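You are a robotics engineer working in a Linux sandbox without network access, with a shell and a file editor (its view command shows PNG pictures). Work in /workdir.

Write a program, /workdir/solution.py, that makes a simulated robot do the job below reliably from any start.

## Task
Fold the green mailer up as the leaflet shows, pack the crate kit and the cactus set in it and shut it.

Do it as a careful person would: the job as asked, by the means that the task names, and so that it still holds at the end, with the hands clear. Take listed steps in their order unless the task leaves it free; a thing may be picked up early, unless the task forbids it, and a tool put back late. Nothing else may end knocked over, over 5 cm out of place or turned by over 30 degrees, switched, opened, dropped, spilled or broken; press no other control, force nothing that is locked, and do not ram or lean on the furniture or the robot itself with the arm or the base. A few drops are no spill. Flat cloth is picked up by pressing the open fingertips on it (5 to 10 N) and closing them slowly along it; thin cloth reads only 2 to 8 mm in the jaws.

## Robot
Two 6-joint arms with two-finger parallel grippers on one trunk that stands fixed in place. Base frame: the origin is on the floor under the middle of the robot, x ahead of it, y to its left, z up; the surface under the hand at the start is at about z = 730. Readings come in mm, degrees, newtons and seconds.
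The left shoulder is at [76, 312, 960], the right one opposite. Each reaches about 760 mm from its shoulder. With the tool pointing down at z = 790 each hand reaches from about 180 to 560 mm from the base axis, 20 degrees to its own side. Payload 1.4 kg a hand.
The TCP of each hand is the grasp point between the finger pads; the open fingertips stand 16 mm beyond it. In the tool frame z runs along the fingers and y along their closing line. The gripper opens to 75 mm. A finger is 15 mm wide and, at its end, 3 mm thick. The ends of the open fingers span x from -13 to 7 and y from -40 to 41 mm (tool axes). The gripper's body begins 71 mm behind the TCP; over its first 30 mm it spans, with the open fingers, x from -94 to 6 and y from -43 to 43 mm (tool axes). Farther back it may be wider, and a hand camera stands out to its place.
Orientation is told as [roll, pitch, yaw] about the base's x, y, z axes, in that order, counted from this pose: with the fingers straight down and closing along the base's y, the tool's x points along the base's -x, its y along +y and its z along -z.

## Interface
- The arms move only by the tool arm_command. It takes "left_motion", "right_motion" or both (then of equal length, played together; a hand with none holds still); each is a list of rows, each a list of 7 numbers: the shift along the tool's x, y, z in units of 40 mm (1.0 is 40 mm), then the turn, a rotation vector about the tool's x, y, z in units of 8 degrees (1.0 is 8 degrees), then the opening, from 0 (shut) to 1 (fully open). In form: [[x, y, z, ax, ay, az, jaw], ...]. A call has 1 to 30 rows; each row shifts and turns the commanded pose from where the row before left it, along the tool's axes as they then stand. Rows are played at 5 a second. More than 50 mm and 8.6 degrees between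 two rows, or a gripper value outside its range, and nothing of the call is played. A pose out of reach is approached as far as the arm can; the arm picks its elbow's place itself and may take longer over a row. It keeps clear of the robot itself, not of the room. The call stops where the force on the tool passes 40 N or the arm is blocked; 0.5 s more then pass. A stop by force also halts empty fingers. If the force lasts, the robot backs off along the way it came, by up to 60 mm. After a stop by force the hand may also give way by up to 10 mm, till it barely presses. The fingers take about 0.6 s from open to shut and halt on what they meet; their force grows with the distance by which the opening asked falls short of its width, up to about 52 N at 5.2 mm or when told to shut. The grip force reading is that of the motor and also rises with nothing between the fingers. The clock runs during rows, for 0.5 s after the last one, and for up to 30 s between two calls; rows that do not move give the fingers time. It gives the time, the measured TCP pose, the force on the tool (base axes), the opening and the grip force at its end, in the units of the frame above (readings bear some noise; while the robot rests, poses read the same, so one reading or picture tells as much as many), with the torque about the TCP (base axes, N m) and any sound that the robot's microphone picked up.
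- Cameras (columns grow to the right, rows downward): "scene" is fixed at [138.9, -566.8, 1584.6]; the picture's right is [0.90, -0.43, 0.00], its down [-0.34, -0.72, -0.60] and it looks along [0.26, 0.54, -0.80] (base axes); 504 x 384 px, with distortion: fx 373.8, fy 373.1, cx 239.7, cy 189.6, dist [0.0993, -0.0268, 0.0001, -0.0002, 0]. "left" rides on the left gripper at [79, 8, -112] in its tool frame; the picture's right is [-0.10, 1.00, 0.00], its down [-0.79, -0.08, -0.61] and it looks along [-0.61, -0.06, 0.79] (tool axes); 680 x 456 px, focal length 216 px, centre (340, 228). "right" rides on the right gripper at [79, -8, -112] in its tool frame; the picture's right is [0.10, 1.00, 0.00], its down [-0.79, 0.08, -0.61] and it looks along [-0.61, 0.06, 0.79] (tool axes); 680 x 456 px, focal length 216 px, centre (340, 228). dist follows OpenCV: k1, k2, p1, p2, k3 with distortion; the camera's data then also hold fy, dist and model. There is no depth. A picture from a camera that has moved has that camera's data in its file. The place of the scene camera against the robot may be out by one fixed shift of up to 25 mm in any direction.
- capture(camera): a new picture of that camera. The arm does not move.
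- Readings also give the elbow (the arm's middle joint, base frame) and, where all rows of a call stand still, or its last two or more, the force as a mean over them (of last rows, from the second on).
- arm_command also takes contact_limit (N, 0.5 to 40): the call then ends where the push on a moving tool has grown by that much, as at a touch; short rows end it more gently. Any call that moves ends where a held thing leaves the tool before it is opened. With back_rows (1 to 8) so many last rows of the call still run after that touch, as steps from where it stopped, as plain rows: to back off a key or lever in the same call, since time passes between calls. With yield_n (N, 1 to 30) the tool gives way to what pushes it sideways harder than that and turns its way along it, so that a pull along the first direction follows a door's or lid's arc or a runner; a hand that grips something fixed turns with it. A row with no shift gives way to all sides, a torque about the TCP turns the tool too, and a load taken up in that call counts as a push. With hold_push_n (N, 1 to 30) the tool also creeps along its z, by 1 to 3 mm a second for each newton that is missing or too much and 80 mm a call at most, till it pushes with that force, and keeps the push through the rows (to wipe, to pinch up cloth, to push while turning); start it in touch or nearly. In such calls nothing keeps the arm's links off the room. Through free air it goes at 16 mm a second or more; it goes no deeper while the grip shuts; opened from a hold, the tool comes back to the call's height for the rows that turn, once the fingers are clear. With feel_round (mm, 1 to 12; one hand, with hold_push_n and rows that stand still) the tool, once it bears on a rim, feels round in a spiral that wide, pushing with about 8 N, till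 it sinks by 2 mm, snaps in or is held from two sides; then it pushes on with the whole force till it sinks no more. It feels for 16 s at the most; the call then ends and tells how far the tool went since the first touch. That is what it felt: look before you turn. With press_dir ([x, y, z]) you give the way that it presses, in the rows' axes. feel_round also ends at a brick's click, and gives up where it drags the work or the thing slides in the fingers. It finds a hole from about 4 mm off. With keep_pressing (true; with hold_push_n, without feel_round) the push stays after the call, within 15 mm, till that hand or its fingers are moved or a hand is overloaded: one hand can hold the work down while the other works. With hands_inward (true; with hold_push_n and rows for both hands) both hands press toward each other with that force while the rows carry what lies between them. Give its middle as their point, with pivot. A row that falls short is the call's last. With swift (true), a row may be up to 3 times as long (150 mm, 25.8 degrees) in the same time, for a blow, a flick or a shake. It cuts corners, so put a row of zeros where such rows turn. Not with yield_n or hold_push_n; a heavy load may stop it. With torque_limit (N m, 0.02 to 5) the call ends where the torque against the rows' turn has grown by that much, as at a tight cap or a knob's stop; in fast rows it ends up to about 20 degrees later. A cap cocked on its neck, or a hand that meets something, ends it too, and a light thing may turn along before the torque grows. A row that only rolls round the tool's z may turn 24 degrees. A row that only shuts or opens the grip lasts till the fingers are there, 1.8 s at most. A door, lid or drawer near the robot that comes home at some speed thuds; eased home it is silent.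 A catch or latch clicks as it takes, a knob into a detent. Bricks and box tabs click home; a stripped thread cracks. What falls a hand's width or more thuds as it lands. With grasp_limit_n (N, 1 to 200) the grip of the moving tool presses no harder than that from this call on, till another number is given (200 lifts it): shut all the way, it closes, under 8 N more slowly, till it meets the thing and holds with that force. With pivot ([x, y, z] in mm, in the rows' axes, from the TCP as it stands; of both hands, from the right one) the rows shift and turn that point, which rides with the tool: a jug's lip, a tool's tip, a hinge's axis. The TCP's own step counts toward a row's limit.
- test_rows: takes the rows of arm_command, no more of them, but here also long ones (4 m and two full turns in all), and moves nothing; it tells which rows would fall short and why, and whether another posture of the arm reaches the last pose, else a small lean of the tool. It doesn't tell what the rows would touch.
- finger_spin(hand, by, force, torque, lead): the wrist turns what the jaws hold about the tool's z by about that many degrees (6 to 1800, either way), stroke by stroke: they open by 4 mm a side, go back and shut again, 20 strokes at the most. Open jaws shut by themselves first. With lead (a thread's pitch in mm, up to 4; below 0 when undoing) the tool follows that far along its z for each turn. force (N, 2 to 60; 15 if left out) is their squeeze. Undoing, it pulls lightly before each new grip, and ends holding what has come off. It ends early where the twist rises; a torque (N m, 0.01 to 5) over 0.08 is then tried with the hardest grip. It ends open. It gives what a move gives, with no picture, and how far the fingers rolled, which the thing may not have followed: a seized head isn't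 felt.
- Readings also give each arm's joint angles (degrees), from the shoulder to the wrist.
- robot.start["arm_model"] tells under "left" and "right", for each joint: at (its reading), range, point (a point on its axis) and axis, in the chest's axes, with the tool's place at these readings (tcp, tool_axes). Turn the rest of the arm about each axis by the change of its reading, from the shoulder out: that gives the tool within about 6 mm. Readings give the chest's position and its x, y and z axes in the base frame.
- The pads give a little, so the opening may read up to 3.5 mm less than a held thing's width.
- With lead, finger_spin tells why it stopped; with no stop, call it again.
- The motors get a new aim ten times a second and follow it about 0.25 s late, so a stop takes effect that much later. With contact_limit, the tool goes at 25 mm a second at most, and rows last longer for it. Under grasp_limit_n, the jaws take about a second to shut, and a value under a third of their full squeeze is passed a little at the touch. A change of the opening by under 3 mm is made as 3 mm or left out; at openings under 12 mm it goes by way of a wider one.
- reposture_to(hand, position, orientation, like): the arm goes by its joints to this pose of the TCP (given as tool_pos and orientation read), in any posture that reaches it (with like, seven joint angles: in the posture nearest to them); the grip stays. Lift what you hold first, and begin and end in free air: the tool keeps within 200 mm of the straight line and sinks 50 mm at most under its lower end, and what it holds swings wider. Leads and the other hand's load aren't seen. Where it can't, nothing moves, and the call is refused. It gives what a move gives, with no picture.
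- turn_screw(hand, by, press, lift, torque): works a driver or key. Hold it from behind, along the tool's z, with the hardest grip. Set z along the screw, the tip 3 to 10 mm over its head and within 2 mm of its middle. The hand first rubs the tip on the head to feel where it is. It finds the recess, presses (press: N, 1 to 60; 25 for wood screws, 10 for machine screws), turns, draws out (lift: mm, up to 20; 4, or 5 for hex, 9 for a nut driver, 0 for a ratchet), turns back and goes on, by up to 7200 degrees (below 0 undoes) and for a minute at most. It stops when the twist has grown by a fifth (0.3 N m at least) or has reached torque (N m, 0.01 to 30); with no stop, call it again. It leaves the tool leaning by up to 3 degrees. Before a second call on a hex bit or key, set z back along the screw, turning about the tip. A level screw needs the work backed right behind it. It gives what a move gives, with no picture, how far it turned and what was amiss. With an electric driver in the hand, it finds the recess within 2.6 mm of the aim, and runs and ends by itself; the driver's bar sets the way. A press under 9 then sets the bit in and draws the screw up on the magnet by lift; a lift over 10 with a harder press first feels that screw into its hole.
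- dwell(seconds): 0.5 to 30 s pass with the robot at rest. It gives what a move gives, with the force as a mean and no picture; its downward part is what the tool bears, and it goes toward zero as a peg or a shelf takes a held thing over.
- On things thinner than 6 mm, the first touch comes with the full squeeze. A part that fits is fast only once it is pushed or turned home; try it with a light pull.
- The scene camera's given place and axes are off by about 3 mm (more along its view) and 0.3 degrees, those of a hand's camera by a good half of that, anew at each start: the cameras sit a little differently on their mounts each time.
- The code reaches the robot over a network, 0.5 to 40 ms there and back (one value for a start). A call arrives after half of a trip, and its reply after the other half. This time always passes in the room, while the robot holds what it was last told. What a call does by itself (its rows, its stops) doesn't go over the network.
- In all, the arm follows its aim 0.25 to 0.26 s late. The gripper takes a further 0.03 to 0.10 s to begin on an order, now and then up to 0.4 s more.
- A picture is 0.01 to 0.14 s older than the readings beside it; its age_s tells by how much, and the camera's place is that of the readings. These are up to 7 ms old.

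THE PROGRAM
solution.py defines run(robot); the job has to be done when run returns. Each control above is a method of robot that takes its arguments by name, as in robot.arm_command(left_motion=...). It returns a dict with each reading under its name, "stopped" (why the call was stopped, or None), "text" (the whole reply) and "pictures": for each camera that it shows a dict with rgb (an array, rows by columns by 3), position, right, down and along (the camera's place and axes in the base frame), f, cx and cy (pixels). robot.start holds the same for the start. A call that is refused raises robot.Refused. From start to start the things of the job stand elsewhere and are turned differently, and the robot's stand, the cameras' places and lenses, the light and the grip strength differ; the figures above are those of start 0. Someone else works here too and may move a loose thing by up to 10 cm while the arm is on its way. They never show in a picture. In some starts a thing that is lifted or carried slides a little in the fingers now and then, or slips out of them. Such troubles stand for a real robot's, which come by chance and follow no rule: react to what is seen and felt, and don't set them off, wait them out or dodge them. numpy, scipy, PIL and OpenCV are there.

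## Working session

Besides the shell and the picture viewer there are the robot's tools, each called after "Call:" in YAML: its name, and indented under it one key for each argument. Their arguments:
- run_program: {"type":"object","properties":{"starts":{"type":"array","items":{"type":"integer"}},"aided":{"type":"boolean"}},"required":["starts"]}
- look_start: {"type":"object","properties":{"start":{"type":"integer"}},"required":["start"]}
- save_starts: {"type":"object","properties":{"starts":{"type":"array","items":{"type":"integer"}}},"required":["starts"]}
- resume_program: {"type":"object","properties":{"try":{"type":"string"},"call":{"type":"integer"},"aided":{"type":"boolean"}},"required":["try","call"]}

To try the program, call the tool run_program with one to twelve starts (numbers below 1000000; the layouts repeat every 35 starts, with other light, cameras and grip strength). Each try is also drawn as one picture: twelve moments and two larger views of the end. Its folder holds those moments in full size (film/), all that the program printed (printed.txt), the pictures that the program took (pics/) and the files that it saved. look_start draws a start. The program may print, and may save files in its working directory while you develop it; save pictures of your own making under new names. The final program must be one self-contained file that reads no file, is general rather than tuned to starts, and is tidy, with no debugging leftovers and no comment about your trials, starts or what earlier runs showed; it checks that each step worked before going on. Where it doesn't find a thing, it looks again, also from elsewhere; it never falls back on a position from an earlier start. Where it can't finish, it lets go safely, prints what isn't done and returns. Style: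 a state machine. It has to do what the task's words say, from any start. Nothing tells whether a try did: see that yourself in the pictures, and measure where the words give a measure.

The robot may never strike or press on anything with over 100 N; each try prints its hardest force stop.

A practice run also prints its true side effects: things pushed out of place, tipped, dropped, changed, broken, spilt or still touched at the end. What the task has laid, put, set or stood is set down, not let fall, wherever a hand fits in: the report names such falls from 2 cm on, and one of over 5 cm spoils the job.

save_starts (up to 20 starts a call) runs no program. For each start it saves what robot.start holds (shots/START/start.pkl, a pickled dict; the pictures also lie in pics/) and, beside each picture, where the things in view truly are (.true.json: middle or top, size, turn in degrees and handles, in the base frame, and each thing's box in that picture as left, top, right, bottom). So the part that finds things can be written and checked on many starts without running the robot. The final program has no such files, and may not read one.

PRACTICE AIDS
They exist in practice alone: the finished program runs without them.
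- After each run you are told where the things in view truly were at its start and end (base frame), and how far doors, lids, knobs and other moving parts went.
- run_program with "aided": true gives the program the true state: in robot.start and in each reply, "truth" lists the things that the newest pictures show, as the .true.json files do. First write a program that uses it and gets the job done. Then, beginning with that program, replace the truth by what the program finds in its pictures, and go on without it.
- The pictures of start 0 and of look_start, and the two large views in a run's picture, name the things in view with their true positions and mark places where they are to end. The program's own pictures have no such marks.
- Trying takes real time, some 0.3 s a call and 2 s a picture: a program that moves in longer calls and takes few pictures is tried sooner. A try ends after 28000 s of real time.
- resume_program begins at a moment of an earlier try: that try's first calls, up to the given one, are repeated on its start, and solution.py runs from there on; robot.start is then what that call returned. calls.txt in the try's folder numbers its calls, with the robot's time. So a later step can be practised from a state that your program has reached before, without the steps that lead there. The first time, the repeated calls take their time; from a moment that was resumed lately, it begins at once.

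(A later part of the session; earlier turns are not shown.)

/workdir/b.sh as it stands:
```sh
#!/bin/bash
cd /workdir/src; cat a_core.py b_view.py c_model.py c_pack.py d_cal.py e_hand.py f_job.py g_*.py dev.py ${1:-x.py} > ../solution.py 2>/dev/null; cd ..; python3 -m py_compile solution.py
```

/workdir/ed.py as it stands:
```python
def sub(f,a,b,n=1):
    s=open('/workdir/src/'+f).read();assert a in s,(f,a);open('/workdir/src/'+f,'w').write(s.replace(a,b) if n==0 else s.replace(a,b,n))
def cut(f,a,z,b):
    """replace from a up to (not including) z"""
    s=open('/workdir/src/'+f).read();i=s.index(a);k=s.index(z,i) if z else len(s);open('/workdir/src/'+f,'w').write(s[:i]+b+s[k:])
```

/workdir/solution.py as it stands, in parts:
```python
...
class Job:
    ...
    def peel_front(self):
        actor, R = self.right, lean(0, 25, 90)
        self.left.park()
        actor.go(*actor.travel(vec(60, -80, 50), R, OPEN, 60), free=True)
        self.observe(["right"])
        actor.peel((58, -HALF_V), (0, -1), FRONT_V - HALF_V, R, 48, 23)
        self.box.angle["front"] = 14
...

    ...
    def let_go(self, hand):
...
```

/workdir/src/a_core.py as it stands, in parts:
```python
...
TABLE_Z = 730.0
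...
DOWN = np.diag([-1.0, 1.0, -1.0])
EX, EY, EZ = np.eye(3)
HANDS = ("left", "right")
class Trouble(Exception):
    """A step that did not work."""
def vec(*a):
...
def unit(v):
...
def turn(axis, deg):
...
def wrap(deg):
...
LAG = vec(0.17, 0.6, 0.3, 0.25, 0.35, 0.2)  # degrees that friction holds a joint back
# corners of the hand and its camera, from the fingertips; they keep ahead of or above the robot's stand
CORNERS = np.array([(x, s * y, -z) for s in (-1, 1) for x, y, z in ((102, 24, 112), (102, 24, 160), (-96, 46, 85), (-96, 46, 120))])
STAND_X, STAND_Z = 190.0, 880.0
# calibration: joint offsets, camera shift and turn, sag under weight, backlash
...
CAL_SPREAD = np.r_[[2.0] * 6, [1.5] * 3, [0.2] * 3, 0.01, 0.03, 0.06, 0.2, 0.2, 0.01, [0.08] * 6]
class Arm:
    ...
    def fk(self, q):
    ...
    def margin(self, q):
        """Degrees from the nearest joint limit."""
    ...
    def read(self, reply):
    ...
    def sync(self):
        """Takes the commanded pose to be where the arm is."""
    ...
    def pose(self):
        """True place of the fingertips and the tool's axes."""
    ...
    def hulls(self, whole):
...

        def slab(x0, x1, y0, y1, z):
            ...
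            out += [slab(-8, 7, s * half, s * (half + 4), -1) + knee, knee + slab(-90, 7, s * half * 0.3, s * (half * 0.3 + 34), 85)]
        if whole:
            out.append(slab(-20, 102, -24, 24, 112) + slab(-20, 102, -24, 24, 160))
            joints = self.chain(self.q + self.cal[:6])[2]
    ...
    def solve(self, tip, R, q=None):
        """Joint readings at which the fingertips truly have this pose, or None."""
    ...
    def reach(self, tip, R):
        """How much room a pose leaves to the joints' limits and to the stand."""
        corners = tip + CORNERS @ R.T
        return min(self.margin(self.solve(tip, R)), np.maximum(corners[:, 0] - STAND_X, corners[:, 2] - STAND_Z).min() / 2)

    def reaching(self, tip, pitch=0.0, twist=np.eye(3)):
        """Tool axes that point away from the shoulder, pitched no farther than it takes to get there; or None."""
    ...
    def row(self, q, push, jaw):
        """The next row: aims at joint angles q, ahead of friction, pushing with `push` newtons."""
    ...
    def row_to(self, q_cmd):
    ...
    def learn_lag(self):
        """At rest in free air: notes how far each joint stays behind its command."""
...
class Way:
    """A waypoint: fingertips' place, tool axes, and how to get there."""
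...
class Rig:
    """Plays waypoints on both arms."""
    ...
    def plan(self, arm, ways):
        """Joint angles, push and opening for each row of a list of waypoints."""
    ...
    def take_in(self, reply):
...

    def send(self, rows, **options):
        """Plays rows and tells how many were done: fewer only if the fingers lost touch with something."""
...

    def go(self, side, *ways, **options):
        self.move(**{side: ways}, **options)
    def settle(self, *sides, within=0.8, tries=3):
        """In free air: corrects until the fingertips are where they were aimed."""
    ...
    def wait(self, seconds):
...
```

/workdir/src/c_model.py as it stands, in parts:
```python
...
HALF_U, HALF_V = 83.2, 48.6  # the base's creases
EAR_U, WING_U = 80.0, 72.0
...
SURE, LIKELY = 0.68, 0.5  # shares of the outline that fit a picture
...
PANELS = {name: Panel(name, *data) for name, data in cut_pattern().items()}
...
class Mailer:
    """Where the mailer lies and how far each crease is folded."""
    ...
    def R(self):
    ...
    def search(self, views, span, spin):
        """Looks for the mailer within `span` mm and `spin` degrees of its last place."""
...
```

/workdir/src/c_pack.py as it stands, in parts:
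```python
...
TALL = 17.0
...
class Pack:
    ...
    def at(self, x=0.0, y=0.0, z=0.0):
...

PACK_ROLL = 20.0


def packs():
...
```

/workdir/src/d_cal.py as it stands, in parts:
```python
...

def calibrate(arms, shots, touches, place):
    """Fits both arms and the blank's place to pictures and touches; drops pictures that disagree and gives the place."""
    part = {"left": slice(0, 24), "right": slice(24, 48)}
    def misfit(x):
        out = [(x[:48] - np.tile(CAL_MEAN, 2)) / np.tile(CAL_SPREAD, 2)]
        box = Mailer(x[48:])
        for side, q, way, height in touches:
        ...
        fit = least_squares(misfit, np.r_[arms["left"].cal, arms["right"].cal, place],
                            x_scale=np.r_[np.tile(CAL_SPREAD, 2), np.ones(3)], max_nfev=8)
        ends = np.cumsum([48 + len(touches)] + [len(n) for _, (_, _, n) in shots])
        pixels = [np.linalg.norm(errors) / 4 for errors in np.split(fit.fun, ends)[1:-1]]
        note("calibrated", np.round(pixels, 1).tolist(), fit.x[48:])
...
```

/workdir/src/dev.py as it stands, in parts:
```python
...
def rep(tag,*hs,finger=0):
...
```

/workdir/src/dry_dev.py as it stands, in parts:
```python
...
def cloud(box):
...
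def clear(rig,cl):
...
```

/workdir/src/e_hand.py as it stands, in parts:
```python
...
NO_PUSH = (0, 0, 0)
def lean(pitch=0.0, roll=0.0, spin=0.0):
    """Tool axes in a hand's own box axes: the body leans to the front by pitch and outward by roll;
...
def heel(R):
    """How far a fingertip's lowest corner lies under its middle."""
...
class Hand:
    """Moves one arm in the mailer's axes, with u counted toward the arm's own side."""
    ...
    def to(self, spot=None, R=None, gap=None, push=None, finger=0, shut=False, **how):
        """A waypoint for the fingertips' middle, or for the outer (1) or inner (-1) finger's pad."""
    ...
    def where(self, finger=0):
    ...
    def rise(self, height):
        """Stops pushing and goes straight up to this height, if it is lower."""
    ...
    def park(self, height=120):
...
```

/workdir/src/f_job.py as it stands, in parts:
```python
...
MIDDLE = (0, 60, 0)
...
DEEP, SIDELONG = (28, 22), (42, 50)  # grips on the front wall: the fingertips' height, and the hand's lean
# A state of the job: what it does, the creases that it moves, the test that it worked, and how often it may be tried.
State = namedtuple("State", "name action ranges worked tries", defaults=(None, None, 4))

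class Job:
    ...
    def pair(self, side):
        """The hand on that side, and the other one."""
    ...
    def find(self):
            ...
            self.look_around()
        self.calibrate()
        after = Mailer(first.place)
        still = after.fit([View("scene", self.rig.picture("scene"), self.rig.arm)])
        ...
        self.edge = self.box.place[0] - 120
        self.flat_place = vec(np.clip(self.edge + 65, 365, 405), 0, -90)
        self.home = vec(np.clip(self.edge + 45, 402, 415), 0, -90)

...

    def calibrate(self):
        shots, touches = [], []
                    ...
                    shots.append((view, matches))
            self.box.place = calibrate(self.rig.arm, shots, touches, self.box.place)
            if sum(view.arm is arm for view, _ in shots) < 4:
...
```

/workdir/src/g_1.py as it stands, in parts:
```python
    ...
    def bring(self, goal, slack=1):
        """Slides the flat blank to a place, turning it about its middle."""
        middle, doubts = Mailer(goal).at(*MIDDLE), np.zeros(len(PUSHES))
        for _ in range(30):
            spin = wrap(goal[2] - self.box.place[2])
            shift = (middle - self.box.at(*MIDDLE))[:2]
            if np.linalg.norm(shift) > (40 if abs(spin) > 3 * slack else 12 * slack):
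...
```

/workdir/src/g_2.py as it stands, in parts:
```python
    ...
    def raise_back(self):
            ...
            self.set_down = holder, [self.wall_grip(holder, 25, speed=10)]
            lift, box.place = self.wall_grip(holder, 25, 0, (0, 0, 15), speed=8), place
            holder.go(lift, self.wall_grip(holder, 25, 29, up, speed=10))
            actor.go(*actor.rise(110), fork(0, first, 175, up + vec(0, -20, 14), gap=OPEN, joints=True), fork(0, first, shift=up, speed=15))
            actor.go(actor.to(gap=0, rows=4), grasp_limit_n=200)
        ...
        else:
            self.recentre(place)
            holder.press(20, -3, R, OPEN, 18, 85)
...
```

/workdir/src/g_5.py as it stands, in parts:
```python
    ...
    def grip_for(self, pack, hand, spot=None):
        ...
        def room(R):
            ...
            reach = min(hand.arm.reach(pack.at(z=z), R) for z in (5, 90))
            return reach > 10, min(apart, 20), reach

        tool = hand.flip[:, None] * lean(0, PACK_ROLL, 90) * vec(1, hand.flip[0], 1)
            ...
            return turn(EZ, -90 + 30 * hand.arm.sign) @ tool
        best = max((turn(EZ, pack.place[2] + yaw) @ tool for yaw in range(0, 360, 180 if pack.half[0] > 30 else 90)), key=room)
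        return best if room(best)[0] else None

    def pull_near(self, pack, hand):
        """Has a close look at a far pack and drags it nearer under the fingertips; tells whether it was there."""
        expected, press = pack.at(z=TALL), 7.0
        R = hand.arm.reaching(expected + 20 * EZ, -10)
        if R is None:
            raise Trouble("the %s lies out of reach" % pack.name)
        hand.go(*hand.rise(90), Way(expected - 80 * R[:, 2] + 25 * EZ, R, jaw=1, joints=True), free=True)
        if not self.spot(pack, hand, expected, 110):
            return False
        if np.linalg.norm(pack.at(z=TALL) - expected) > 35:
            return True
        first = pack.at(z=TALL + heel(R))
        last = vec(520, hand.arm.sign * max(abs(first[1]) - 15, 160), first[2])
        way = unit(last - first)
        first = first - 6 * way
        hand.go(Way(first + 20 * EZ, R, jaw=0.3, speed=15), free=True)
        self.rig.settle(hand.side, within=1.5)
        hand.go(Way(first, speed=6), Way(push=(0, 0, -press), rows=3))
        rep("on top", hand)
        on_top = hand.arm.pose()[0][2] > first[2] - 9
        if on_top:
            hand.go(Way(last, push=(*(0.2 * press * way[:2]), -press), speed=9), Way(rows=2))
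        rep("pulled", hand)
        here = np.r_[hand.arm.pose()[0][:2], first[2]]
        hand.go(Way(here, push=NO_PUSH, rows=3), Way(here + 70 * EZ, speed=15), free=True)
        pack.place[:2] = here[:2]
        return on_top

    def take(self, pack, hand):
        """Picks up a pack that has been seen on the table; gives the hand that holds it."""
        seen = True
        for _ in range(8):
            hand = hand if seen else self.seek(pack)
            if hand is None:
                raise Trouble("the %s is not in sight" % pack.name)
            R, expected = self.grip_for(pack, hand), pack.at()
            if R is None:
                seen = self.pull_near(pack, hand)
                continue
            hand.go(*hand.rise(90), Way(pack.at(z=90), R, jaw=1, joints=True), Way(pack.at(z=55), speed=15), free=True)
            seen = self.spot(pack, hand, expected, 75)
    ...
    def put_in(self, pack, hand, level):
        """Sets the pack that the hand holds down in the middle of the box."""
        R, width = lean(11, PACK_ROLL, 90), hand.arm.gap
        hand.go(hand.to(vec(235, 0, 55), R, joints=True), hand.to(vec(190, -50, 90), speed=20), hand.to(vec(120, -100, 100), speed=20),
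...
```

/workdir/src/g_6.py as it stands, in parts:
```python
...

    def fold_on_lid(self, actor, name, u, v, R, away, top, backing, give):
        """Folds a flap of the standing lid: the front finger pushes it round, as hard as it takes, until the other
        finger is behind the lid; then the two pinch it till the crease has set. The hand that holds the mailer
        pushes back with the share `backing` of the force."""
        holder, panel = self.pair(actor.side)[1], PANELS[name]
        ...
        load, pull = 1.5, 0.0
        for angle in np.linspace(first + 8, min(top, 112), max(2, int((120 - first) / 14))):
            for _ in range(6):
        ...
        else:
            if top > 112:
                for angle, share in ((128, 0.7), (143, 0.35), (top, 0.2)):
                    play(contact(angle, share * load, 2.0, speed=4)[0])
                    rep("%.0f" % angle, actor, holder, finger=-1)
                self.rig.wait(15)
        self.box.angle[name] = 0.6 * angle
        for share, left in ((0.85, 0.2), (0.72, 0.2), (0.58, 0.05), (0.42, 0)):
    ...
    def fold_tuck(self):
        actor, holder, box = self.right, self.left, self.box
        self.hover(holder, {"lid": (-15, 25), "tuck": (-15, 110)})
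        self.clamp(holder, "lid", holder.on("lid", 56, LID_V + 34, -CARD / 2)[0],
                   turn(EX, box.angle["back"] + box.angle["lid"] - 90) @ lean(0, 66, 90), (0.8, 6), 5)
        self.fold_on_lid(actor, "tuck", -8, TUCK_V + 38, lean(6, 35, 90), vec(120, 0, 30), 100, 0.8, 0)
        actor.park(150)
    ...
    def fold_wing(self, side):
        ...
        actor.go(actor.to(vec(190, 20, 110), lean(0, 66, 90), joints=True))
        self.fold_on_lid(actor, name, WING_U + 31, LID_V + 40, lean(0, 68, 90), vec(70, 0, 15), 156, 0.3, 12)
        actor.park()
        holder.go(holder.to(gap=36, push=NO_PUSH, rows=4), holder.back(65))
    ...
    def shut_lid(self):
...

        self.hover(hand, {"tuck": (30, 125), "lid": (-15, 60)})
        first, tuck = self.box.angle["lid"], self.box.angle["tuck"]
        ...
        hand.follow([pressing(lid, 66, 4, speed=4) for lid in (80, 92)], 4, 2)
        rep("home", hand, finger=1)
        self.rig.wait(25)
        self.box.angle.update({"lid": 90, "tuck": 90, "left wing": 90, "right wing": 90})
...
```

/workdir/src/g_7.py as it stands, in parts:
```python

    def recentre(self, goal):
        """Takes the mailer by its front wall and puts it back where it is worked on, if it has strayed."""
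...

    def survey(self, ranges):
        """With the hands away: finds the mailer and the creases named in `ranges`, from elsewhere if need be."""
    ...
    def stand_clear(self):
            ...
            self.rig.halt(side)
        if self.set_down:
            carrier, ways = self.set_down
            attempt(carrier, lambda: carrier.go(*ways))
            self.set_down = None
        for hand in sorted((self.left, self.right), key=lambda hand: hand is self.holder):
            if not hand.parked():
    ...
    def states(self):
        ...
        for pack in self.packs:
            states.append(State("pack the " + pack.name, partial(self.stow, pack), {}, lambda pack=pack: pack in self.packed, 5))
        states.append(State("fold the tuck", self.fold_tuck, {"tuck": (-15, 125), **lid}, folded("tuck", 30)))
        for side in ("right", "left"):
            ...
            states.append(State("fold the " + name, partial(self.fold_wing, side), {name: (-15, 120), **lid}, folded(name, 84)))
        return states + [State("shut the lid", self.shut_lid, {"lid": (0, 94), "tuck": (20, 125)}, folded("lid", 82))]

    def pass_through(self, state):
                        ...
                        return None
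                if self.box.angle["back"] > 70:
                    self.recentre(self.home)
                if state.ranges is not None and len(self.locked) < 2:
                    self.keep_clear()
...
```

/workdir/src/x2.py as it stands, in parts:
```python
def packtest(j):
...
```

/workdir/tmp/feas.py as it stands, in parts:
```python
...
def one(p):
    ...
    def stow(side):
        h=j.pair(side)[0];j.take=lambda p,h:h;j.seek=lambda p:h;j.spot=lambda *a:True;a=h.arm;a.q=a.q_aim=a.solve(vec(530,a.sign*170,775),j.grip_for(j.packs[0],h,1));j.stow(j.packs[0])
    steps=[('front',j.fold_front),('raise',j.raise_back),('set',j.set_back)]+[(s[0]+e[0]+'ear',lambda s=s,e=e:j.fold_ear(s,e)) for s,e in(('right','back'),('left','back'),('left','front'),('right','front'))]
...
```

```bash
cd /workdir && cp -r src src_082 && python3 - <<'E'
from ed import *
# --- core
sub('a_core.py','''        if whole:
''','''        if self.jaw == 0 and self.gap > 30:  # a pack in the fingers
            out.append(slab(-52, 52, -half - 3, half + 3, -28) + slab(-52, 52, -half - 3, half + 3, 30))
        if whole:
''')
sub('a_core.py','''        """How much room a pose leaves to the joints' limits and to the stand."""
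        corners = tip + CORNERS @ R.T
        return min(self.margin(self.solve(tip, R)), np.maximum(corners[:, 0] - STAND_X, corners[:, 2] - STAND_Z).min() / 2)
''','''        """How much room a pose leaves to the joints' limits, to the table and to the stand."""
        x, _, z = (tip + CORNERS @ R.T).T
        return min(self.margin(self.solve(tip, R)), z.min() - TABLE_Z, np.maximum(x - STAND_X, z - STAND_Z).min() / 2)
''')
cut('a_core.py','    def send(self','    def go(self, side','''    def send(self, rows, carrying=False, **options):
        """Plays rows and tells how many were done: fewer if the fingers lost touch or a pose was just missed."""
        self.take_in(self.robot.arm_command(**{side + "_motion": r for side, r in rows.items()}, **options))
        stop, text = self.reply["stopped"], self.reply["text"]
        short = re.search(r"row (\\d+):[^)]*short by ([\\d.]+) mm and ([\\d.]+)", text)
        if not stop and not short:
            return max(len(r) for r in rows.values())
        if not stop:
            for side in HANDS:
                (self.halt if side in rows else self.anchor)(side)
            if max(float(short[2]), float(short[3])) > 7:
                raise Trouble("a pose is out of reach")
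            return int(short[1])
        for arm in self.arm.values():  # a stop resets the commanded poses of both arms
            arm.cmd = arm.read_pose
        for side in rows:
            self.arm[side].sync()
        if carrying or "left the tool" not in stop:
            raise Trouble("a move was cut short: " + stop)
        for side in set(HANDS) - set(rows):
            self.send({side: [self.arm[side].row_to(self.arm[side].q_cmd) for _ in range(3)]})
        return int(re.search(r"stopped in row (\\d+)", text + "stopped in row 1")[1]) - 1

    def move(self, left=(), right=(), free=False, **options):
        """Plays the waypoints; `free` says that the hands end in free air, `carrying` that a thing must stay in them."""
        plans = {side: self.plan(self.arm[side], ways) for side, ways in zip(HANDS, (left, right)) if ways}
        first, total, stops = 0, max(len(p) for p in plans.values()), 0
        while first < total:
            count = min(30, total - first)
            rows = {}
            for side, steps in plans.items():
                arm = self.arm[side]
                if first < len(steps):
                    part = [arm.row(*step) for step in steps[first:first + count]]
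                    rows[side] = part + [[0.0] * 6 + [arm.jaw]] * (count - len(part))
            done = self.send(rows, **options)
            first, stops = first + done, stops + (done < count)
            if stops > 10:
                raise Trouble("a move keeps being cut short")
        if free:
            for side in plans:
                self.arm[side].learn_lag()

''')
# --- calibration prior
sub('d_cal.py','''def calibrate(arms, shots, touches, place):
    """Fits both arms and the blank's place to pictures and touches; drops pictures that disagree and gives the place."""''','''def calibrate(arms, shots, touches, place, seen):
    """Fits both arms and the blank's place to the hands' pictures, their touches and where the scene camera has seen
    the blank, if it has; drops pictures that disagree and gives the place."""''')
sub('d_cal.py','''np.tile(CAL_SPREAD, 2)]
        box =''','''np.tile(CAL_SPREAD, 2),
               np.zeros(3) if seen is None else (x[48:] - seen) / (12, 12, 0.5)]
        box =''')
sub('d_cal.py','np.cumsum([48 + len','np.cumsum([51 + len')
sub('f_job.py','        self.calibrate()\n','        self.calibrate(first.place if share > SURE else None)\n')
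sub('f_job.py','def calibrate(self):','def calibrate(self, rough):')
sub('f_job.py','touches, self.box.place)','touches, self.box.place, rough)',0)
sub('f_job.py','''        self.flat_place = vec(np.clip(self.edge + 65, 365, 405), 0, -90)
''','''        nearest = np.clip(self.box.at(*MIDDLE)[0] - 15, 345, 365)  # nor is it pushed far beyond where it lay
        self.flat_place = vec(np.clip(self.edge + 65, nearest, 405), 0, -90)
''')
# --- bring
sub('g_1.py','''        """Slides the flat blank to a place, turning it about its middle."""
        middle, doubts = Mailer(goal).at(*MIDDLE), np.zeros(len(PUSHES))
        for _ in range(30):
            spin = wrap(goal[2] - self.box.place[2])
''','''        """Slides the flat blank to a place, turning it about its middle; wide turns are made midway between the packs."""
        between = np.clip(np.mean([pack.place[1] for pack in self.packs]), -110, 110)
        doubts = np.zeros(len(PUSHES))
        for _ in range(30):
            spin = wrap(goal[2] - self.box.place[2])
            middle = Mailer(goal).at(*MIDDLE) + EY * between * (abs(spin) > 45)
''')
sub('g_2.py','''            lift, box.place = self.wall_grip(holder, 25, 0, (0, 0, 15), speed=8), place
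            holder.go(lift, self.wall_grip(holder, 25, 29, up, speed=10))
''','''            lift = [self.wall_grip(holder, 25, 0, (0, 0, 15), speed=8)]
            if place[0] > box.place[0] + 20:  # the higher it hangs, the less far back its end reaches
                lift.append(self.wall_grip(holder, 25, 15, (0, -5, 88), speed=10))
            box.place = place
            holder.go(*lift, self.wall_grip(holder, 25, 29, up, speed=10))
''')
# --- tuck and shut
sub('g_6.py','''            if top > 112:
                for angle, share in ((128, 0.7), (143, 0.35), (top, 0.2)):
                    play(contact(angle, share * load, 2.0, speed=4)[0])
                    rep("%.0f" % angle, actor, holder, finger=-1)
                self.rig.wait(15)
''','''            for angle, share in pinches:
                play(contact(angle, share * load, 2.0, speed=4)[0])
                rep("%.0f" % angle, actor, holder, finger=-1)
            self.rig.wait(seconds)
''')
sub('g_6.py','away, top, backing, give):','away, pinches, seconds, backing, give):')
sub('g_6.py','''finger is behind the lid; then the two pinch it till the crease has set. The hand that holds the mailer
        pushes back with the share `backing` of the force."""''','''finger is behind the lid; then the two pinch it on, to the angles and with the shares of that force in `pinches`,
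        and hold it for some seconds. The hand that holds the mailer pushes back with the share `backing` of the force."""''')
sub('g_6.py','np.linspace(first + 8, min(top, 112),','np.linspace(first + 8, 112,')
sub('g_6.py','vec(120, 0, 30), 100, 0.8, 0)','vec(120, 0, 30), [(124, 0.7)], 3, 0.8, 0)')
sub('g_6.py','vec(70, 0, 15), 156, 0.3, 12)','vec(70, 0, 15),\n                         [(128, 0.7), (143, 0.35), (156, 0.2)], 15, 0.3, 12)')
sub('g_6.py','"tuck": (-15, 110)}','"tuck": (-15, 90)}')
sub('g_6.py','"tuck": (30, 125), "lid": (-15, 60)','"tuck": (25, 90), "lid": (-15, 60)')
sub('g_6.py','''        rep("home", hand, finger=1)
''','''        hand.go(pressing(92, 66, 8, rows=4))
        rep("home", hand, finger=1)
''')
sub('g_7.py','"tuck": (-15, 125), **lid}, folded("tuck", 30)','"tuck": (-15, 90), **lid}, folded("tuck", 40)')
sub('g_7.py','"tuck": (20, 125)','"tuck": (20, 98)')
cut('g_7.py','    def recentre','    def survey','''    def shift_to(self, goal):
        """Takes the mailer by its front wall and slides it to a place, unless it stands there."""
        def room(hand):
            ways = [self.wall_grip(Hand(self.rig, hand.side, Mailer(place)), 15) for place in (self.box.place, goal)]
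            return min(hand.arm.reach(way.tip, way.R) for way in ways)

        off = self.box.place - goal
        if abs(off[0] - 2) < 17 and abs(off[1]) < 18 and abs(wrap(off[2])) < 7:
            return
        hand = max((self.left, self.right), key=room)
        self.pair(hand.side)[1].park()
        self.take_wall(hand, 15)
        self.box.place = goal.copy()
        hand.go(self.wall_grip(hand, 15, 0, (0, 0, 1), speed=8), free=True)
        self.rig.settle(hand.side, within=1.5)
        self.let_go(hand)
        self.survey({})

''')
sub('g_2.py','self.recentre(place)','self.shift_to(place)')
E
grep -n "recentre" src/*.py; sed -n 1,5p src/x1.py
python3 - <<'E'
import os;os.system('cd /workdir && ./b.sh')
exec(open('/workdir/tmp/lib.py').read())
j=job(0,(412,0,-90));a=j.left.arm
# far reach: pitch needed, margins at contact, above it, and at the eye
for x,y in ((560,160),(600,200),(620,100),(650,160),(680,100),(690,200),(710,100),(700,270),(730,270),(740,150),(760,200)):
    p=vec(x,y,750);R=a.reaching(p,-10)
    if R is None: print(x,y,'none');continue
    t=unit((a.points[0]-p)*(1,1,0));g=vec(510,np.clip(y,165,250),750)
    pitch=np.degrees(np.arccos(-R[2,2]));eye=p+55*t+80*EZ;Re=a.reaching(eye,-10)
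    print(x,y,'r',int(np.linalg.norm((p-a.points[0])[:2])),'pitch',round(pitch),[round(a.reach(q,R)) for q in(p,p+20*EZ,p+75*unit(g-p),p+75*unit(g-p)+60*EZ,g,eye)],None if Re is None else round(np.degrees(np.arccos(-Re[2,2]))),np.round(a.solve(p,R)))
print(a.limits)
E
```

```text
src/g_7.py:84:                    self.recentre(self.home)
def trial(j,G,press,p,dip=1.0,u=58,top=20):
    self=j.right;R=lean(0,25,90);length=FRONT_V-HALF_V;crease=(u,-HALF_V)
    self.go(*self.travel(vec(60,-80,50),R,OPEN,50),free=True);j.observe(['right'])
    log('TRIAL',G,press,p,dip)
    way, inset = vec(0,-1, 0), 9.0
560 160 r 519 pitch 10 [31, 27, 50, 40, 45, 33] 10 [16. 70. 42. 57. 90. -0.]
600 200 r 548 pitch 15 [32, 28, 54, 44, 57, 36] 10 [10. 74. 34. 56. 90. -0.]
620 100 r 594 pitch 25 [32, 30, 65, 55, 74, 48] 15 [20. 75. 34. 45. 90. -0.]
650 160 r 606 pitch 30 [42, 41, 66, 63, 66, 56] 20 [13. 70. 44. 34. 90. -0.]
680 100 r 651 pitch 40 [40, 39, 40, 71, 40, 68] 30 [18. 74. 42. 23. 90. -0.]
690 200 r 637 pitch 35 [33, 31, 53, 68, 53, 61] 25 [ 9. 76. 35. 33. 90. -0.]
710 100 r 679 pitch 45 [27, 29, 27, 67, 27, 64] 35 [17. 80. 31. 22. 90. -0.]
700 270 r 640 pitch 35 [29, 27, 53, 68, 53, 60] 25 [ 3. 78. 31. 35. 90. -0.]
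730 270 r 670 pitch 45 [27, 39, 27, 69, 27, 67] 35 [ 3. 75. 42. 17. 90. -0.]
740 150 r 696 pitch 50 [14, 31, 14, 66, 14, 64] 40 [12. 81. 33. 14. 90. -0.]
760 200 none
[[-148.  173.]
 [ -88.  118.]
 [   2.  175.]
 [ -88.   88.]
 [   2.  178.]
 [-118.  118.]]
```

```bash
cd /workdir && python3 - <<'E'
from ed import *
sub('g_5.py','            return reach > 10, min(apart, 20), reach\n','            return reach > 10 and apart > 5, min(apart, 20), reach\n')
cut('g_5.py','    def pull_near','            R, expected = self.grip_for','''    def pull_near(self, pack, hand):
        """Has a close look at a far pack and drags it nearer under the fingertips; tells whether it was there."""
        arm, expected, press = hand.arm, pack.at(z=TALL), 7.0
        eye = expected + 55 * unit((arm.points[0] - expected) * (1, 1, 0)) + 80 * EZ
        R = arm.reaching(eye, -10)
        if R is None:
            raise Trouble("the %s lies out of reach" % pack.name)
        hand.go(*hand.rise(90), Way(eye, R, jaw=1, joints=True), free=True)
        if not self.spot(pack, hand, expected, 110):
            return False
        top = pack.at(z=TALL)
        if np.linalg.norm(top - expected) > 35:
            return True
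        way = vec(495, arm.sign * np.clip(abs(top[1]), NEAREST_Y, 260), top[2]) - top
        # the fingertips slip on the pack, so they set out from beyond its middle
        spots = [top - beyond * unit(way) for beyond in (12, 4, -4)]
        first, R = next(((p, R) for p in spots for R in [arm.reaching(p, -10)] if R is not None), (None, None))
        if R is None:
            raise Trouble("the %s lies out of reach" % pack.name)
        first, way = first + heel(R) * EZ, way * min(1.1, 75 / np.linalg.norm(way))
        hand.go(Way(first + 20 * EZ, R, jaw=0.3, speed=15), free=True)
        self.rig.settle(hand.side, within=1.5)
        hand.go(Way(first, speed=6), Way(push=(0, 0, -press), rows=3))
        rep("on top", hand)
        on_top = arm.pose()[0][2] > first[2] - 11
        if on_top:
            hand.go(Way(first + way, push=(*(0.2 * press * unit(way)[:2]), -press), speed=8), Way(rows=2))
        rep("pulled", hand)
        here = np.r_[arm.pose()[0][:2], first[2]]
        hand.go(Way(here, push=NO_PUSH, rows=3), Way(here + 70 * EZ, speed=15), free=True)
        pack.place[:2] += 0.87 * (here - first)[:2]
        return on_top

    def give_way(self, pack, hand):
        """Keeps the standing mailer so far to the side of a pack that the hand has room."""
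        s = hand.arm.sign
        most = min(0.0, max(s * pack.place[1], NEAREST_Y) - ELBOW_ROOM)
        self.shift_to(self.home + EY * s * np.clip(s * self.box.place[1], NEAREST_Y - ELBOW_ROOM, most))

    def take(self, pack, hand):
        """Picks up a pack that has been seen on the table; gives the hand that holds it."""
        seen = True
        for _ in range(14):
            hand = hand if seen else self.seek(pack)
            if hand is None:
                raise Trouble("the %s is not in sight" % pack.name)
            if len(self.locked) == 2:
                self.give_way(pack, hand)
''')
cut('g_5.py','        R, width = lean(11','        self.rig.settle(hand.side, within=1.5)\n        rep("over"','''        R, width, aside = lean(11, PACK_ROLL, 90), hand.arm.gap, np.clip(hand.where()[0], 215, 250)
        hand.go(hand.to(vec(aside, -15, 55), R, joints=True), free=True, carrying=True)
        self.set_down = hand, [hand.to(vec(aside, -15, 85), speed=15), hand.to(vec(aside, -15, 12), speed=8)]
        hand.go(hand.to(vec(170, -25, 90), speed=20), free=True, carrying=True)
        if self.observe([*HANDS, "scene"], {"lid": (-15, 25)}) < LIKELY:
            raise Trouble("the mailer is not in sight")
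        if abs(hand.arm.gap - width) > 5:
            raise Trouble("the %s slipped from the fingers" % pack.name)
        hand.go(hand.to(vec(0, -5, 85), speed=15), free=True, carrying=True)
        self.set_down = None
''')
sub('c_pack.py','PACK_ROLL = 20.0\n','''PACK_ROLL = 20.0  # the hand's lean as it holds a pack
NEAREST_Y, ELBOW_ROOM = 160.0, 230.0  # a pack is picked up at least so far to the side of the robot, and of the mailer
''')
sub('g_7.py','''        hand = max((self.left, self.right), key=room)
        self.pair(hand.side)[1].park()
''','''        self.left.park()
        self.right.park()
        hand = max((self.left, self.right), key=room)
''')
sub('g_7.py','''                if self.box.angle["back"] > 70:
                    self.recentre(self.home)
''','''                if state.at_home and self.box.angle["back"] > 70 and self.box.angle["lid"] < 30:
                    self.shift_to(self.home)
''')
sub('g_7.py','lambda pack=pack: pack in self.packed, 5))','lambda pack=pack: pack in self.packed, 5, False))')
sub('f_job.py','''# A state of the job: what it does, the creases that it moves, the test that it worked, and how often it may be tried.
State = namedtuple("State", "name action ranges worked tries", defaults=(None, None, 4))''','''# A state of the job: what it does, the creases that it moves, the test that it worked, how often it may be tried,
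# and whether the standing mailer has to be in the middle for it.
State = namedtuple("State", "name action ranges worked tries at_home", defaults=(None, None, 4, True))''')
sub('g_7.py','''        if self.set_down:
            carrier, ways = self.set_down
            attempt(carrier, lambda: carrier.go(*ways))
            self.set_down = None
''','''        (carrier, ways), self.set_down = self.set_down or (None, ()), None
        if carrier and carrier.arm.gap > 0.8:
            attempt(carrier, lambda: carrier.go(*ways))
''')
E
./b.sh; cat > tmp/r6.py <<'E'
exec(open('/workdir/tmp/lib.py').read())
for X in (402,430):
  j=job(0,(X,-52,-90));j.locked={'left','right'}
  for k,hand in ((0,j.left),):
    pack=j.packs[k]
    for x,y in ((470,160),(495,160),(510,160),(530,160),(560,160),(495,260),(530,260),(570,260),(400,180),(330,200)):
        j.box.place[1]=min(0,y-212)
        o=[]
        for yaw in range(0,180,10):
            pack.place=vec(x,y*hand.arm.sign,yaw);o.append('.' if j.grip_for(pack,hand) is None else 'o')
        print(X,x,y,''.join(o))
j=job(0,(412,0,-90))
for y in (-88,-70,0,70,88):
  for yaw in (-120,-105,-90,-75,-60):
    print(y,yaw,[[round(h.arm.reach(w.tip,w.R)) for w in [j.wall_grip(Hand(j.rig,h.side,Mailer((x,y,yaw))),15) for x in (360,412,470)]] for h in(j.left,j.right)],end=' | ')
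  print()
for y in (-88,-70,-35,0,18):
  for x in (390,412,432):
    j.box.place=vec(x,y,-90);R=lean(11,PACK_ROLL,90)
    print(x,y,[rch(j.left,p,R) for p in((215,-15,55),(250,-15,55),(215,-15,12),(170,-25,90),(0,-5,85),(0,1,18),(30,-12,100))])
E
python3 tmp/r6.py
```

```text
402 470 160 ooo...oooooooooooo
402 495 160 ooo...oooooooooooo
402 510 160 ooo...oooooooooooo
402 530 160 ooo....ooooooooooo
402 560 160 ooo......ooooooooo
402 495 260 oooooo..oooooooooo
402 530 260 oooooo..oooooooooo
402 570 260 oooooooooooooooooo
402 400 180 ooo...oooooooooooo
402 330 200 ......oooooooo....
430 470 160 ooo...oooooooooooo
430 495 160 ooo...oooooooooooo
430 510 160 ooo...oooooooooooo
430 530 160 ooo....ooooooooooo
430 560 160 ooo......ooooooooo
430 495 260 oooooo..oooooooooo
430 530 260 oooooo..oooooooooo
430 570 260 ooooooo.oooooooooo
430 400 180 ooo...oooooooooooo
430 330 200 ......oooooooo....
-88 -120 [[-44, -44, -44], [-44, -44, -44]] | -88 -105 [[-44, -44, -44], [-44, -44, -44]] | -88 -90 [[-44, -44, -44], [-62, -57, -48]] | -88 -75 [[-44, -44, -44], [-76, -68, -55]] | -88 -60 [[-44, -44, -44], [-80, -67, -52]] | 
-70 -120 [[-49, -44, -44], [-44, -44, -44]] | -70 -105 [[-44, -44, -44], [-44, -44, -44]] | -70 -90 [[-44, -44, -44], [-57, -52, -44]] | -70 -75 [[-44, -44, -44], [-72, -64, -53]] | -70 -60 [[-44, -44, -44], [-78, -66, -51]] | 
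0 -120 [[-65, -55, -44], [-99, -44, -44]] | 0 -105 [[-55, -49, -44], [-44, -44, -44]] | 0 -90 [[-44, -44, -44], [-44, -44, -44]] | 0 -75 [[-44, -44, -44], [-55, -49, -44]] | 0 -60 [[-99, -44, -44], [-65, -55, -44]] | 
70 -120 [[-78, -66, -51], [-44, -44, -44]] | 70 -105 [[-72, -64, -53], [-44, -44, -44]] | 70 -90 [[-57, -52, -44], [-44, -44, -44]] | 70 -75 [[-44, -44, -44], [-44, -44, -44]] | 70 -60 [[-44, -44, -44], [-49, -44, -44]] | 
88 -120 [[-80, -67, -52], [-44, -44, -44]] | 88 -105 [[-76, -68, -55], [-44, -44, -44]] | 88 -90 [[-62, -57, -48], [-44, -44, -44]] | 88 -75 [[-44, -44, -44], [-44, -44, -44]] | 88 -60 [[-44, -44, -44], [-44, -44, -44]] | 
390 -88 [49, 45, 46, 53, 54, 64, 55]
412 -88 [54, 51, 52, 60, 51, 61, 53]
432 -88 [58, 52, 57, 63, 48, 58, 51]
390 -70 [47, 44, 44, 53, 56, 66, 57]
412 -70 [52, 49, 50, 58, 54, 64, 55]
432 -70 [55, 50, 55, 62, 51, 61, 53]
390 -35 [44, 42, 41, 49, 60, 66, 60]
412 -35 [49, 44, 47, 54, 57, 68, 58]
432 -35 [50, 44, 50, 57, 55, 65, 56]
390 0 [42, 38, 39, 46, 62, 66, 60]
412 0 [44, 38, 44, 51, 60, 72, 60]
432 0 [44, 37, 44, 52, 58, 69, 58]
390 18 [41, 35, 39, 44, 63, 66, 60]
412 18 [41, 34, 41, 49, 61, 71, 61]
432 18 [41, 34, 41, 49, 59, 69, 59]
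```

```bash
cd /workdir && python3 - <<'E'
from ed import *
cut('a_core.py','# corners of the hand','STAND_X, STAND_Z','''# points on the gripper's body and its camera, from the fingertips; they keep ahead of or above the robot's stand
BODY = np.vstack([np.mgrid[-96:9:26, -46:47:23, -120:-84:35].reshape(3, -1).T, np.mgrid[6:103:24, -24:25:24, -160:-111:48].reshape(3, -1).T])
''')
sub('a_core.py','CORNERS','BODY')
sub('g_5.py','''CORNERS @ R.T).T
            apart = np.max([np.abs(u) - WING_U - 50, v - HALF_V - 20], 0).min() if self.locked else 99
''','''BODY @ R.T).T
            from_walls = np.max([np.abs(u) - HALF_U, np.abs(v) - HALF_V, w - 60], 0)
            from_lid = np.maximum(np.abs(u) - WING_U - 50, np.abs(v - HALF_V) - 14)
            apart = np.minimum(from_walls, from_lid).min() if self.locked else 99
''')
sub('g_5.py','return reach > 10 and apart > 5, min(apart, 20), reach','return reach > 7 and apart > 10, min(apart, 25), reach')
E
./b.sh; sed -i 's/^j=job(0,(412,0,-90))$/j=job(0,(412,0,-90));j.box.angle["front"]=88/; /^for y in (-88,-70,-35/,$d' tmp/r6.py; python3 tmp/r6.py; sed -i 's/y-212/y-230/' tmp/r6.py;python3 tmp/r6.py | head -20
```

```text
402 470 160 ooooo.oooooooooooo
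402 495 160 oooo..oooooooooooo
402 510 160 oooo..oooooooooooo
402 530 160 ooo...oooooooooooo
402 560 160 ooo....ooooooooooo
402 495 260 oooooo.ooooooooooo
402 530 260 ooooo..ooooooooooo
402 570 260 oooooooooooooooooo
402 400 180 oooooooooooooooooo
402 330 200 .....ooooooooo....
430 470 160 oooooooooooooooooo
430 495 160 ooooo.oooooooooooo
430 510 160 ooooo.oooooooooooo
430 530 160 oooo..oooooooooooo
430 560 160 ooo.....oooooooooo
430 495 260 oooooooooooooooooo
430 530 260 oooooo.ooooooooooo
430 570 260 ooooo...oooooooooo
430 400 180 oooooooooooooooooo
430 330 200 .....ooooooooo....
-88 -120 [[31, 44, 34], [9, 35, 64]] | -88 -105 [[31, 54, 44], [26, 52, 68]] | -88 -90 [[35, 60, 51], [35, 55, 55]] | -88 -75 [[26, 52, 54], [31, 41, 37]] | -88 -60 [[9, 35, 54], [26, 22, 18]] | 
-70 -120 [[31, 42, 36], [9, 35, 64]] | -70 -105 [[31, 56, 46], [26, 52, 67]] | -70 -90 [[35, 61, 53], [35, 57, 58]] | -70 -75 [[26, 52, 57], [31, 44, 39]] | -70 -60 [[9, 35, 57], [29, 25, 21]] | 
0 -120 [[31, 34, 30], [9, 35, 64]] | 0 -105 [[31, 53, 48], [26, 52, 64]] | 0 -90 [[35, 61, 59], [35, 61, 59]] | 0 -75 [[26, 52, 64], [31, 53, 48]] | 0 -60 [[9, 35, 64], [31, 34, 30]] | 
70 -120 [[29, 25, 21], [9, 35, 57]] | 70 -105 [[31, 43, 39], [26, 52, 57]] | 70 -90 [[35, 58, 58], [35, 61, 53]] | 70 -75 [[26, 52, 67], [31, 56, 46]] | 70 -60 [[9, 35, 64], [31, 42, 36]] | 
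88 -120 [[26, 22, 18], [9, 35, 54]] | 88 -105 [[31, 41, 37], [26, 52, 54]] | 88 -90 [[35, 55, 55], [35, 60, 51]] | 88 -75 [[26, 52, 68], [31, 54, 44]] | 88 -60 [[9, 35, 64], [31, 44, 34]] | 
402 470 160 oooooooooooooooooo
402 495 160 ooooo.oooooooooooo
402 510 160 oooo..oooooooooooo
402 530 160 oooo..oooooooooooo
402 560 160 oooo...ooooooooooo
402 495 260 oooooo.ooooooooooo
402 530 260 ooooo..ooooooooooo
402 570 260 oooooooooooooooooo
402 400 180 oooooooooooooooooo
402 330 200 .....ooooooooo....
430 470 160 oooooooooooooooooo
430 495 160 oooooooooooooooooo
430 510 160 ooooo.oooooooooooo
430 530 160 ooooo.oooooooooooo
430 560 160 oooo....oooooooooo
430 495 260 oooooooooooooooooo
430 530 260 oooooo.ooooooooooo
430 570 260 ooooo...oooooooooo
430 400 180 oooooooooooooooooo
430 330 200 .....ooooooooo....
```

```bash
cd /workdir && python3 - <<'E'
from ed import *
cut('g_5.py','        best = max((turn(EZ, pack.place[2]','    def pull_near','''        for askew in ((0,), (-9, 9)):
            best = max((turn(EZ, pack.place[2] + yaw + off) @ tool
                        for yaw in range(0, 360, 180 if pack.half[0] > 30 else 90) for off in askew), key=room)
            if room(best)[0]:
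                return best
        return None

''')
E
./b.sh; sed -i 's/y-230/y-212/; s/range(0,180,10)/range(0,180,3)/; /^j=job(0,(412/,$d' tmp/r6.py; python3 tmp/r6.py; sed -n '/def grip_for/,/def set_aside/p' src/g_5.py | sed -n 1,22p
```

```text
402 470 160 oooooooooooooooooooooooooooooooooooooooooooooooooooooooooooo
402 495 160 oooooooooooooooooooooooooooooooooooooooooooooooooooooooooooo
402 510 160 oooooooooooooo..oooooooooooooooooooooooooooooooooooooooooooo
402 530 160 ooooooooooooo....ooooooooooooooooooooooooooooooooooooooooooo
402 560 160 ooooooooooo........oo.oooooooooooooooooooooooooooooooooooooo
402 495 260 oooooooooooooooooooooooooooooooooooooooooooooooooooooooooooo
402 530 260 oooooooooooooooooooooooooooooooooooooooooooooooooooooooooooo
402 570 260 oooooooooooooooooooooooooooooooooooooooooooooooooooooooooooo
402 400 180 oooooooooooooooooooooooooooooooooooooooooooooooooooooooooooo
402 330 200 ............ooooooooooooooooooooooooooooooooooooo...........
430 470 160 oooooooooooooooooooooooooooooooooooooooooooooooooooooooooooo
430 495 160 oooooooooooooooooooooooooooooooooooooooooooooooooooooooooooo
430 510 160 oooooooooooooooooooooooooooooooooooooooooooooooooooooooooooo
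430 530 160 ooooooooooooooo..ooooooooooooooooooooooooooooooooooooooooooo
430 560 160 ooooooooooooo...........oooooooooooooooooooooooooooooooooooo
430 495 260 oooooooooooooooooooooooooooooooooooooooooooooooooooooooooooo
430 530 260 oooooooooooooooooooooooooooooooooooooooooooooooooooooooooooo
430 570 260 oooooooooooooooooooo..oooooooooooooooooooooooooooooooooooooo
430 400 180 oooooooooooooooooooooooooooooooooooooooooooooooooooooooooooo
430 330 200 ............ooooooooooooooooooooooooooooooooooooo...........
    def grip_for(self, pack, hand, spot=None):
        """The tool axes with which the hand best takes the pack by two sides, or holds it over a spot; or None."""
        def room(R):
            u, v, w = self.box.local(pack.at(z=7) + BODY @ R.T).T
            from_walls = np.max([np.abs(u) - HALF_U, np.abs(v) - HALF_V, w - 60], 0)
            from_lid = np.maximum(np.abs(u) - WING_U - 50, np.abs(v - HALF_V) - 14)
            apart = np.minimum(from_walls, from_lid).min() if self.locked else 99
            reach = min(hand.arm.reach(pack.at(z=z), R) for z in (5, 90))
            return reach > 7 and apart > 10, min(apart, 25), reach

        tool = hand.flip[:, None] * lean(0, PACK_ROLL, 90) * vec(1, hand.flip[0], 1)
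        if spot is not None:
            return turn(EZ, -90 + 30 * hand.arm.sign) @ tool
        for askew in ((0,), (-9, 9)):
            best = max((turn(EZ, pack.place[2] + yaw + off) @ tool
                        for yaw in range(0, 360, 180 if pack.half[0] > 30 else 90) for off in askew), key=room)
            if room(best)[0]:
                return best
        return None

    def pull_near(self, pack, hand):
        """Has a close look at a far pack and drags it nearer under the fingertips; tells whether it was there."""
```

```bash
cd /workdir && cat > tmp/feas2.py <<'E'
exec(open('/workdir/tmp/lib.py').read())
import traceback,multiprocessing as mp
DRY=True;Rig.anchor=Rig.wait=Rig.look=lambda s,n:None;Rig.settle=lambda s,*a,**k:None;Job.observe=lambda *a,**k:1.0;Job.check_grip=lambda *a,**k:None
def mv(self,left=(),right=(),free=False,**o):
    plans={s:self.plan(self.arm[s],w) for s,w in zip(HANDS,(left,right)) if w};cl=cloud(JOB.box)
    st=[f.name for f in traceback.extract_stack()];n=max(len(p) for p in plans.values())
    for k in range(n):
        for s,p in plans.items():
            if k<len(p): a=self.arm[s];a.row(*p[k]);a.q=a.q_aim;a.gap=a.jaw*75 or (3 if 'shift_to' in st else WD[0])
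        if k%2==0 or k==n-1:
            c,nm=clear(self,cl);key=[x for x in st if x in('shift_to','pull_near','take','put_in','stow','seek')][-1]
            if key=='shift_to': c[5]=99
            W[key]=np.minimum(W.get(key,99),c)
    N[0]+= 'pull_near' in st and bool(o=={} ) ;
Rig.move=mv
def one(arg):
    global JOB,W,WD,N
    k,x,y,yaw=arg;W={};N=[0];WD=[52]
    JOB=j=job(0,(410,0,-90));j.home=vec(410,0,-90);b=j.box;j.locked={'left','right'}
    b.angle.update({n:90. for n in PANELS if n not in('base','lid','tuck','left wing','right wing')});b.angle.update(front=88,back=88,lid=2)
    for h in(j.left,j.right):
        a=h.arm;a.q=a.q_aim=a.solve(vec(270,a.sign*380,900),DOWN);a.cmd=a.fk(a.q)
    p=j.packs[k];p.place=vec(x,y,yaw);j.spot=lambda *a:True;WD[0]=52 if k==0 else 51
    j.packs[k].half=vec(42,26) if k==0 else vec(26,26)
    try: j.stow(p);e=''
    except Trouble as t: e=str(t)
    out=[f'{key}:'+','.join(f'{n}{v:.0f}' for n,v,l in zip(('arms','hands','table','joint','plank','box'),w,(15,5,3,3,8,4)) if v<l) for key,w in W.items()]
    return f'{arg} pulls {N[0]//2} y{b.place[1]:.0f} {e} '+' '.join(o for o in out if not o.endswith(':'))
rng=np.random.default_rng(1);A=[]
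for n in range(35):
    tr=start(n)[3]
    for k,nm in enumerate(('crate kit','cactus set')):
        if nm in tr: A.append((k,int(max(tr[nm]['centre'][0],500)),int(tr[nm]['centre'][1]),int(tr[nm]['yaw'])))
A+=[(0,int(rng.uniform(480,720)),int(rng.uniform(20,330)),int(rng.uniform(0,180))) for _ in range(40)]
with mp.Pool(8) as P: print('\n'.join(P.map(one,A)))
E
time python3 tmp/feas2.py
```

```text
(0, 585, 206, -118) pulls 0 y-24  
(1, 526, -179, -158) pulls 0 y51  
(0, 568, 200, -90) pulls 0 y-30  
(1, 500, -277, 135) pulls 0 y0  
(0, 622, 243, 77) pulls 2 y0  
(1, 684, -174, -35) pulls 5 y56  
(0, 608, 138, 19) pulls 2 y-70  
(1, 638, -236, 127) pulls 2 y0  
(0, 653, 164, 130) pulls 2 y-66  
(1, 657, -172, 145) pulls 2 y58  
(0, 555, 184, -76) pulls 0 y-46  
(1, 547, -283, 68) pulls 0 y0  
(0, 500, 183, -35) pulls 0 y-47  
(1, 578, -343, -81) pulls 0 y0  
(0, 583, 282, 94) pulls 0 y0  
(1, 508, -162, -85) pulls 0 y68  
(0, 632, 112, -25) pulls 2 y-70  
(1, 614, -187, -83) pulls 0 y43  
(0, 593, 117, -174) pulls 0 y-70  
(1, 641, -234, -157) pulls 2 y0  
(0, 647, 142, -100) pulls 5 y-70  
(1, 683, -336, -42) pulls 5 y0  
(0, 509, 171, 69) pulls 0 y-59  
(1, 500, -194, 145) pulls 0 y36  
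(0, 637, 270, -64) pulls 2 y0  
(1, 568, -182, 94) pulls 0 y48  
(0, 519, 83, -59) pulls 0 y-70  
(1, 518, -307, 137) pulls 0 y0  
(0, 666, 205, -74) pulls 0 y-25 the left hand cannot reach [678. 205. 770.] 
(1, 659, -141, 91) pulls 2 y70  
(0, 537, 230, -137) pulls 0 y0  
(1, 555, -182, -70) pulls 0 y48  
(0, 570, 222, -178) pulls 0 y0  
(1, 568, -193, -172) pulls 0 y37  
(0, 565, 171, 52) pulls 2 y-59  
(1, 531, -179, -28) pulls 0 y51  
(0, 577, 248, 100) pulls 0 y0  
(1, 637, -172, 64) pulls 0 y58 the right hand cannot reach [ 649. -172.  770.] 
(0, 500, 153, -3) pulls 0 y-70  
(1, 500, -278, 51) pulls 0 y0  
(0, 644, 243, 33) pulls 2 y0  
(1, 553, -125, -32) pulls 0 y70  
(0, 601, 269, -19) pulls 0 y0  
(1, 500, -168, -22) pulls 0 y62  
(0, 581, 203, -126) pulls 0 y-27  
(1, 500, -235, -122) pulls 0 y0  
(0, 615, 75, -151) pulls 5 y-70  
(1, 581, -321, -12) pulls 0 y0  
(0, 576, 78, 38) pulls 5 y-70  
(1, 508, -313, -12) pulls 0 y0  
(0, 629, 183, 130) pulls 2 y-47  
(1, 503, -256, 67) pulls 0 y0  
(0, 513, 135, -6) pulls 0 y-70  
(1, 548, -271, 165) pulls 0 y0  
(0, 679, 102, -72) pulls 5 y-70  
(1, 666, -272, 115) pulls 2 y0  
(0, 595, 110, 3) pulls 0 y-70  
(1, 608, -281, -20) pulls 0 y0  
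(0, 567, 199, 80) pulls 0 y-31  
(1, 598, -213, 21) pulls 0 y0  
(0, 525, 231, -117) pulls 0 y0  
(1, 500, -152, 164) pulls 0 y70  
(0, 626, 297, 90) pulls 2 y0  
(1, 695, -102, 46) pulls 5 y70  
(0, 604, 239, -54) pulls 0 y0  
(1, 657, -204, -27) pulls 2 y26  
(0, 612, 54, 92) pulls 2 y-70  
(1, 549, -311, 84) pulls 0 y0  
(0, 500, 270, -177) pulls 0 y0  
(1, 582, -120, -104) pulls 0 y70  
(0, 602, 314, 25) pulls 0 y0  
(0, 707, 116, 76) pulls 7 y-70  
(0, 678, 146, 98) pulls 5 y-70  
(0, 486, 253, 96) pulls 0 y0  
(0, 559, 264, 54) pulls 0 y0  
(0, 588, 61, 72) pulls 2 y-70  
(0, 528, 101, 135) pulls 0 y-70  
(0, 547, 170, 176) pulls 0 y-60  
(0, 710, 244, 97) pulls 5 y0  
(0, 546, 69, 174) pulls 2 y-70  
(0, 603, 55, 112) pulls 2 y-70  
(0, 666, 210, 165) pulls 0 y-20 the left hand cannot reach [678. 210. 770.] 
(0, 489, 183, 82) pulls 0 y-47  
(0, 494, 218, 153) pulls 0 y0  
(0, 622, 100, 151) pulls 2 y-70  
(0, 602, 178, 135) pulls 0 y-52  
(0, 515, 274, 122) pulls 0 y0  
(0, 668, 79, 144) pulls 5 y-70  
(0, 525, 45, 153) pulls 2 y-70  pull_near:box-1
(0, 686, 291, 84) pulls 5 y0  
(0, 545, 22, 116) pulls 2 y-70  
(0, 652, 279, 50) pulls 2 y0  
(0, 531, 218, 144) pulls 0 y0  
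(0, 711, 66, 86) pulls 7 y-70  
(0, 694, 151, 106) pulls 5 y-70  
(0, 485, 228, 165) pulls 0 y0  
(0, 678, 294, 118) pulls 5 y0  
(0, 538, 258, 38) pulls 0 y0  
(0, 679, 39, 148) pulls 5 y-70  
(0, 519, 136, 57) pulls 0 y-70  
(0, 645, 75, 71) pulls 5 y-70  
(0, 481, 101, 75) pulls 2 y-70  pull_near:box2
(0, 505, 216, 68) pulls 0 y0  
(0, 654, 222, 77) pulls 5 y0  
(0, 688, 215, 145) pulls 0 y0 the left hand cannot reach [700. 215. 770.] 
(0, 562, 188, 35) pulls 0 y-42  
(0, 719, 95, 46) pulls 10 y-70  
(0, 497, 99, 137) pulls 2 y-70  
(0, 647, 59, 67) pulls 0 y-70 the left hand cannot reach [657.  52. 770.] 
(0, 581, 226, 82) pulls 2 y0  
real	1m41.360s
user	2m39.645s
sys	0m37.700s
```

```bash
cd /workdir && python3 - <<'E'
from ed import *
cut('a_core.py','''        """How much room a pose leaves''','    def reaching','''        """How much room a pose leaves to the joints' limits, to a straight elbow, to the table and to the stand."""
        q, (x, _, z) = self.solve(tip, R), (tip + BODY @ R.T).T
        if q is None:
            return -99.0
        return min(self.margin(q), q[2] / 3, z.min() - TABLE_Z, np.maximum(x - STAND_X, z - STAND_Z).min() / 2)

''')
E
./b.sh; python3 tmp/feas2.py | grep "hand\|:\|pack\|crate\|cactus" ; sed -i 's/j.take=lambda p,h:h;/j.take=lambda p,h:h;/' tmp/feas.py; python3 tmp/feas.py "[(345,0),(365,0),(405,0),(412,15),(390,-15)]"
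```

```text
(0, 525, 45, 153) pulls 2 y-70  pull_near:box-1
(0, 481, 101, 75) pulls 2 y-70  pull_near:box2
(345, 0) set:plank-16 rroll:arms12 lroll:arms11 lwing:plank-8 rwing:plank-8
(365, 0) set:plank-2 rroll:arms15 lroll:arms15 lwing:plank6 rwing:plank6
(405, 0) 
(412, 15) 
(390, -15) 
```

```bash
cd /workdir && ./b.sh x2.py
```

```text
(no output)
```

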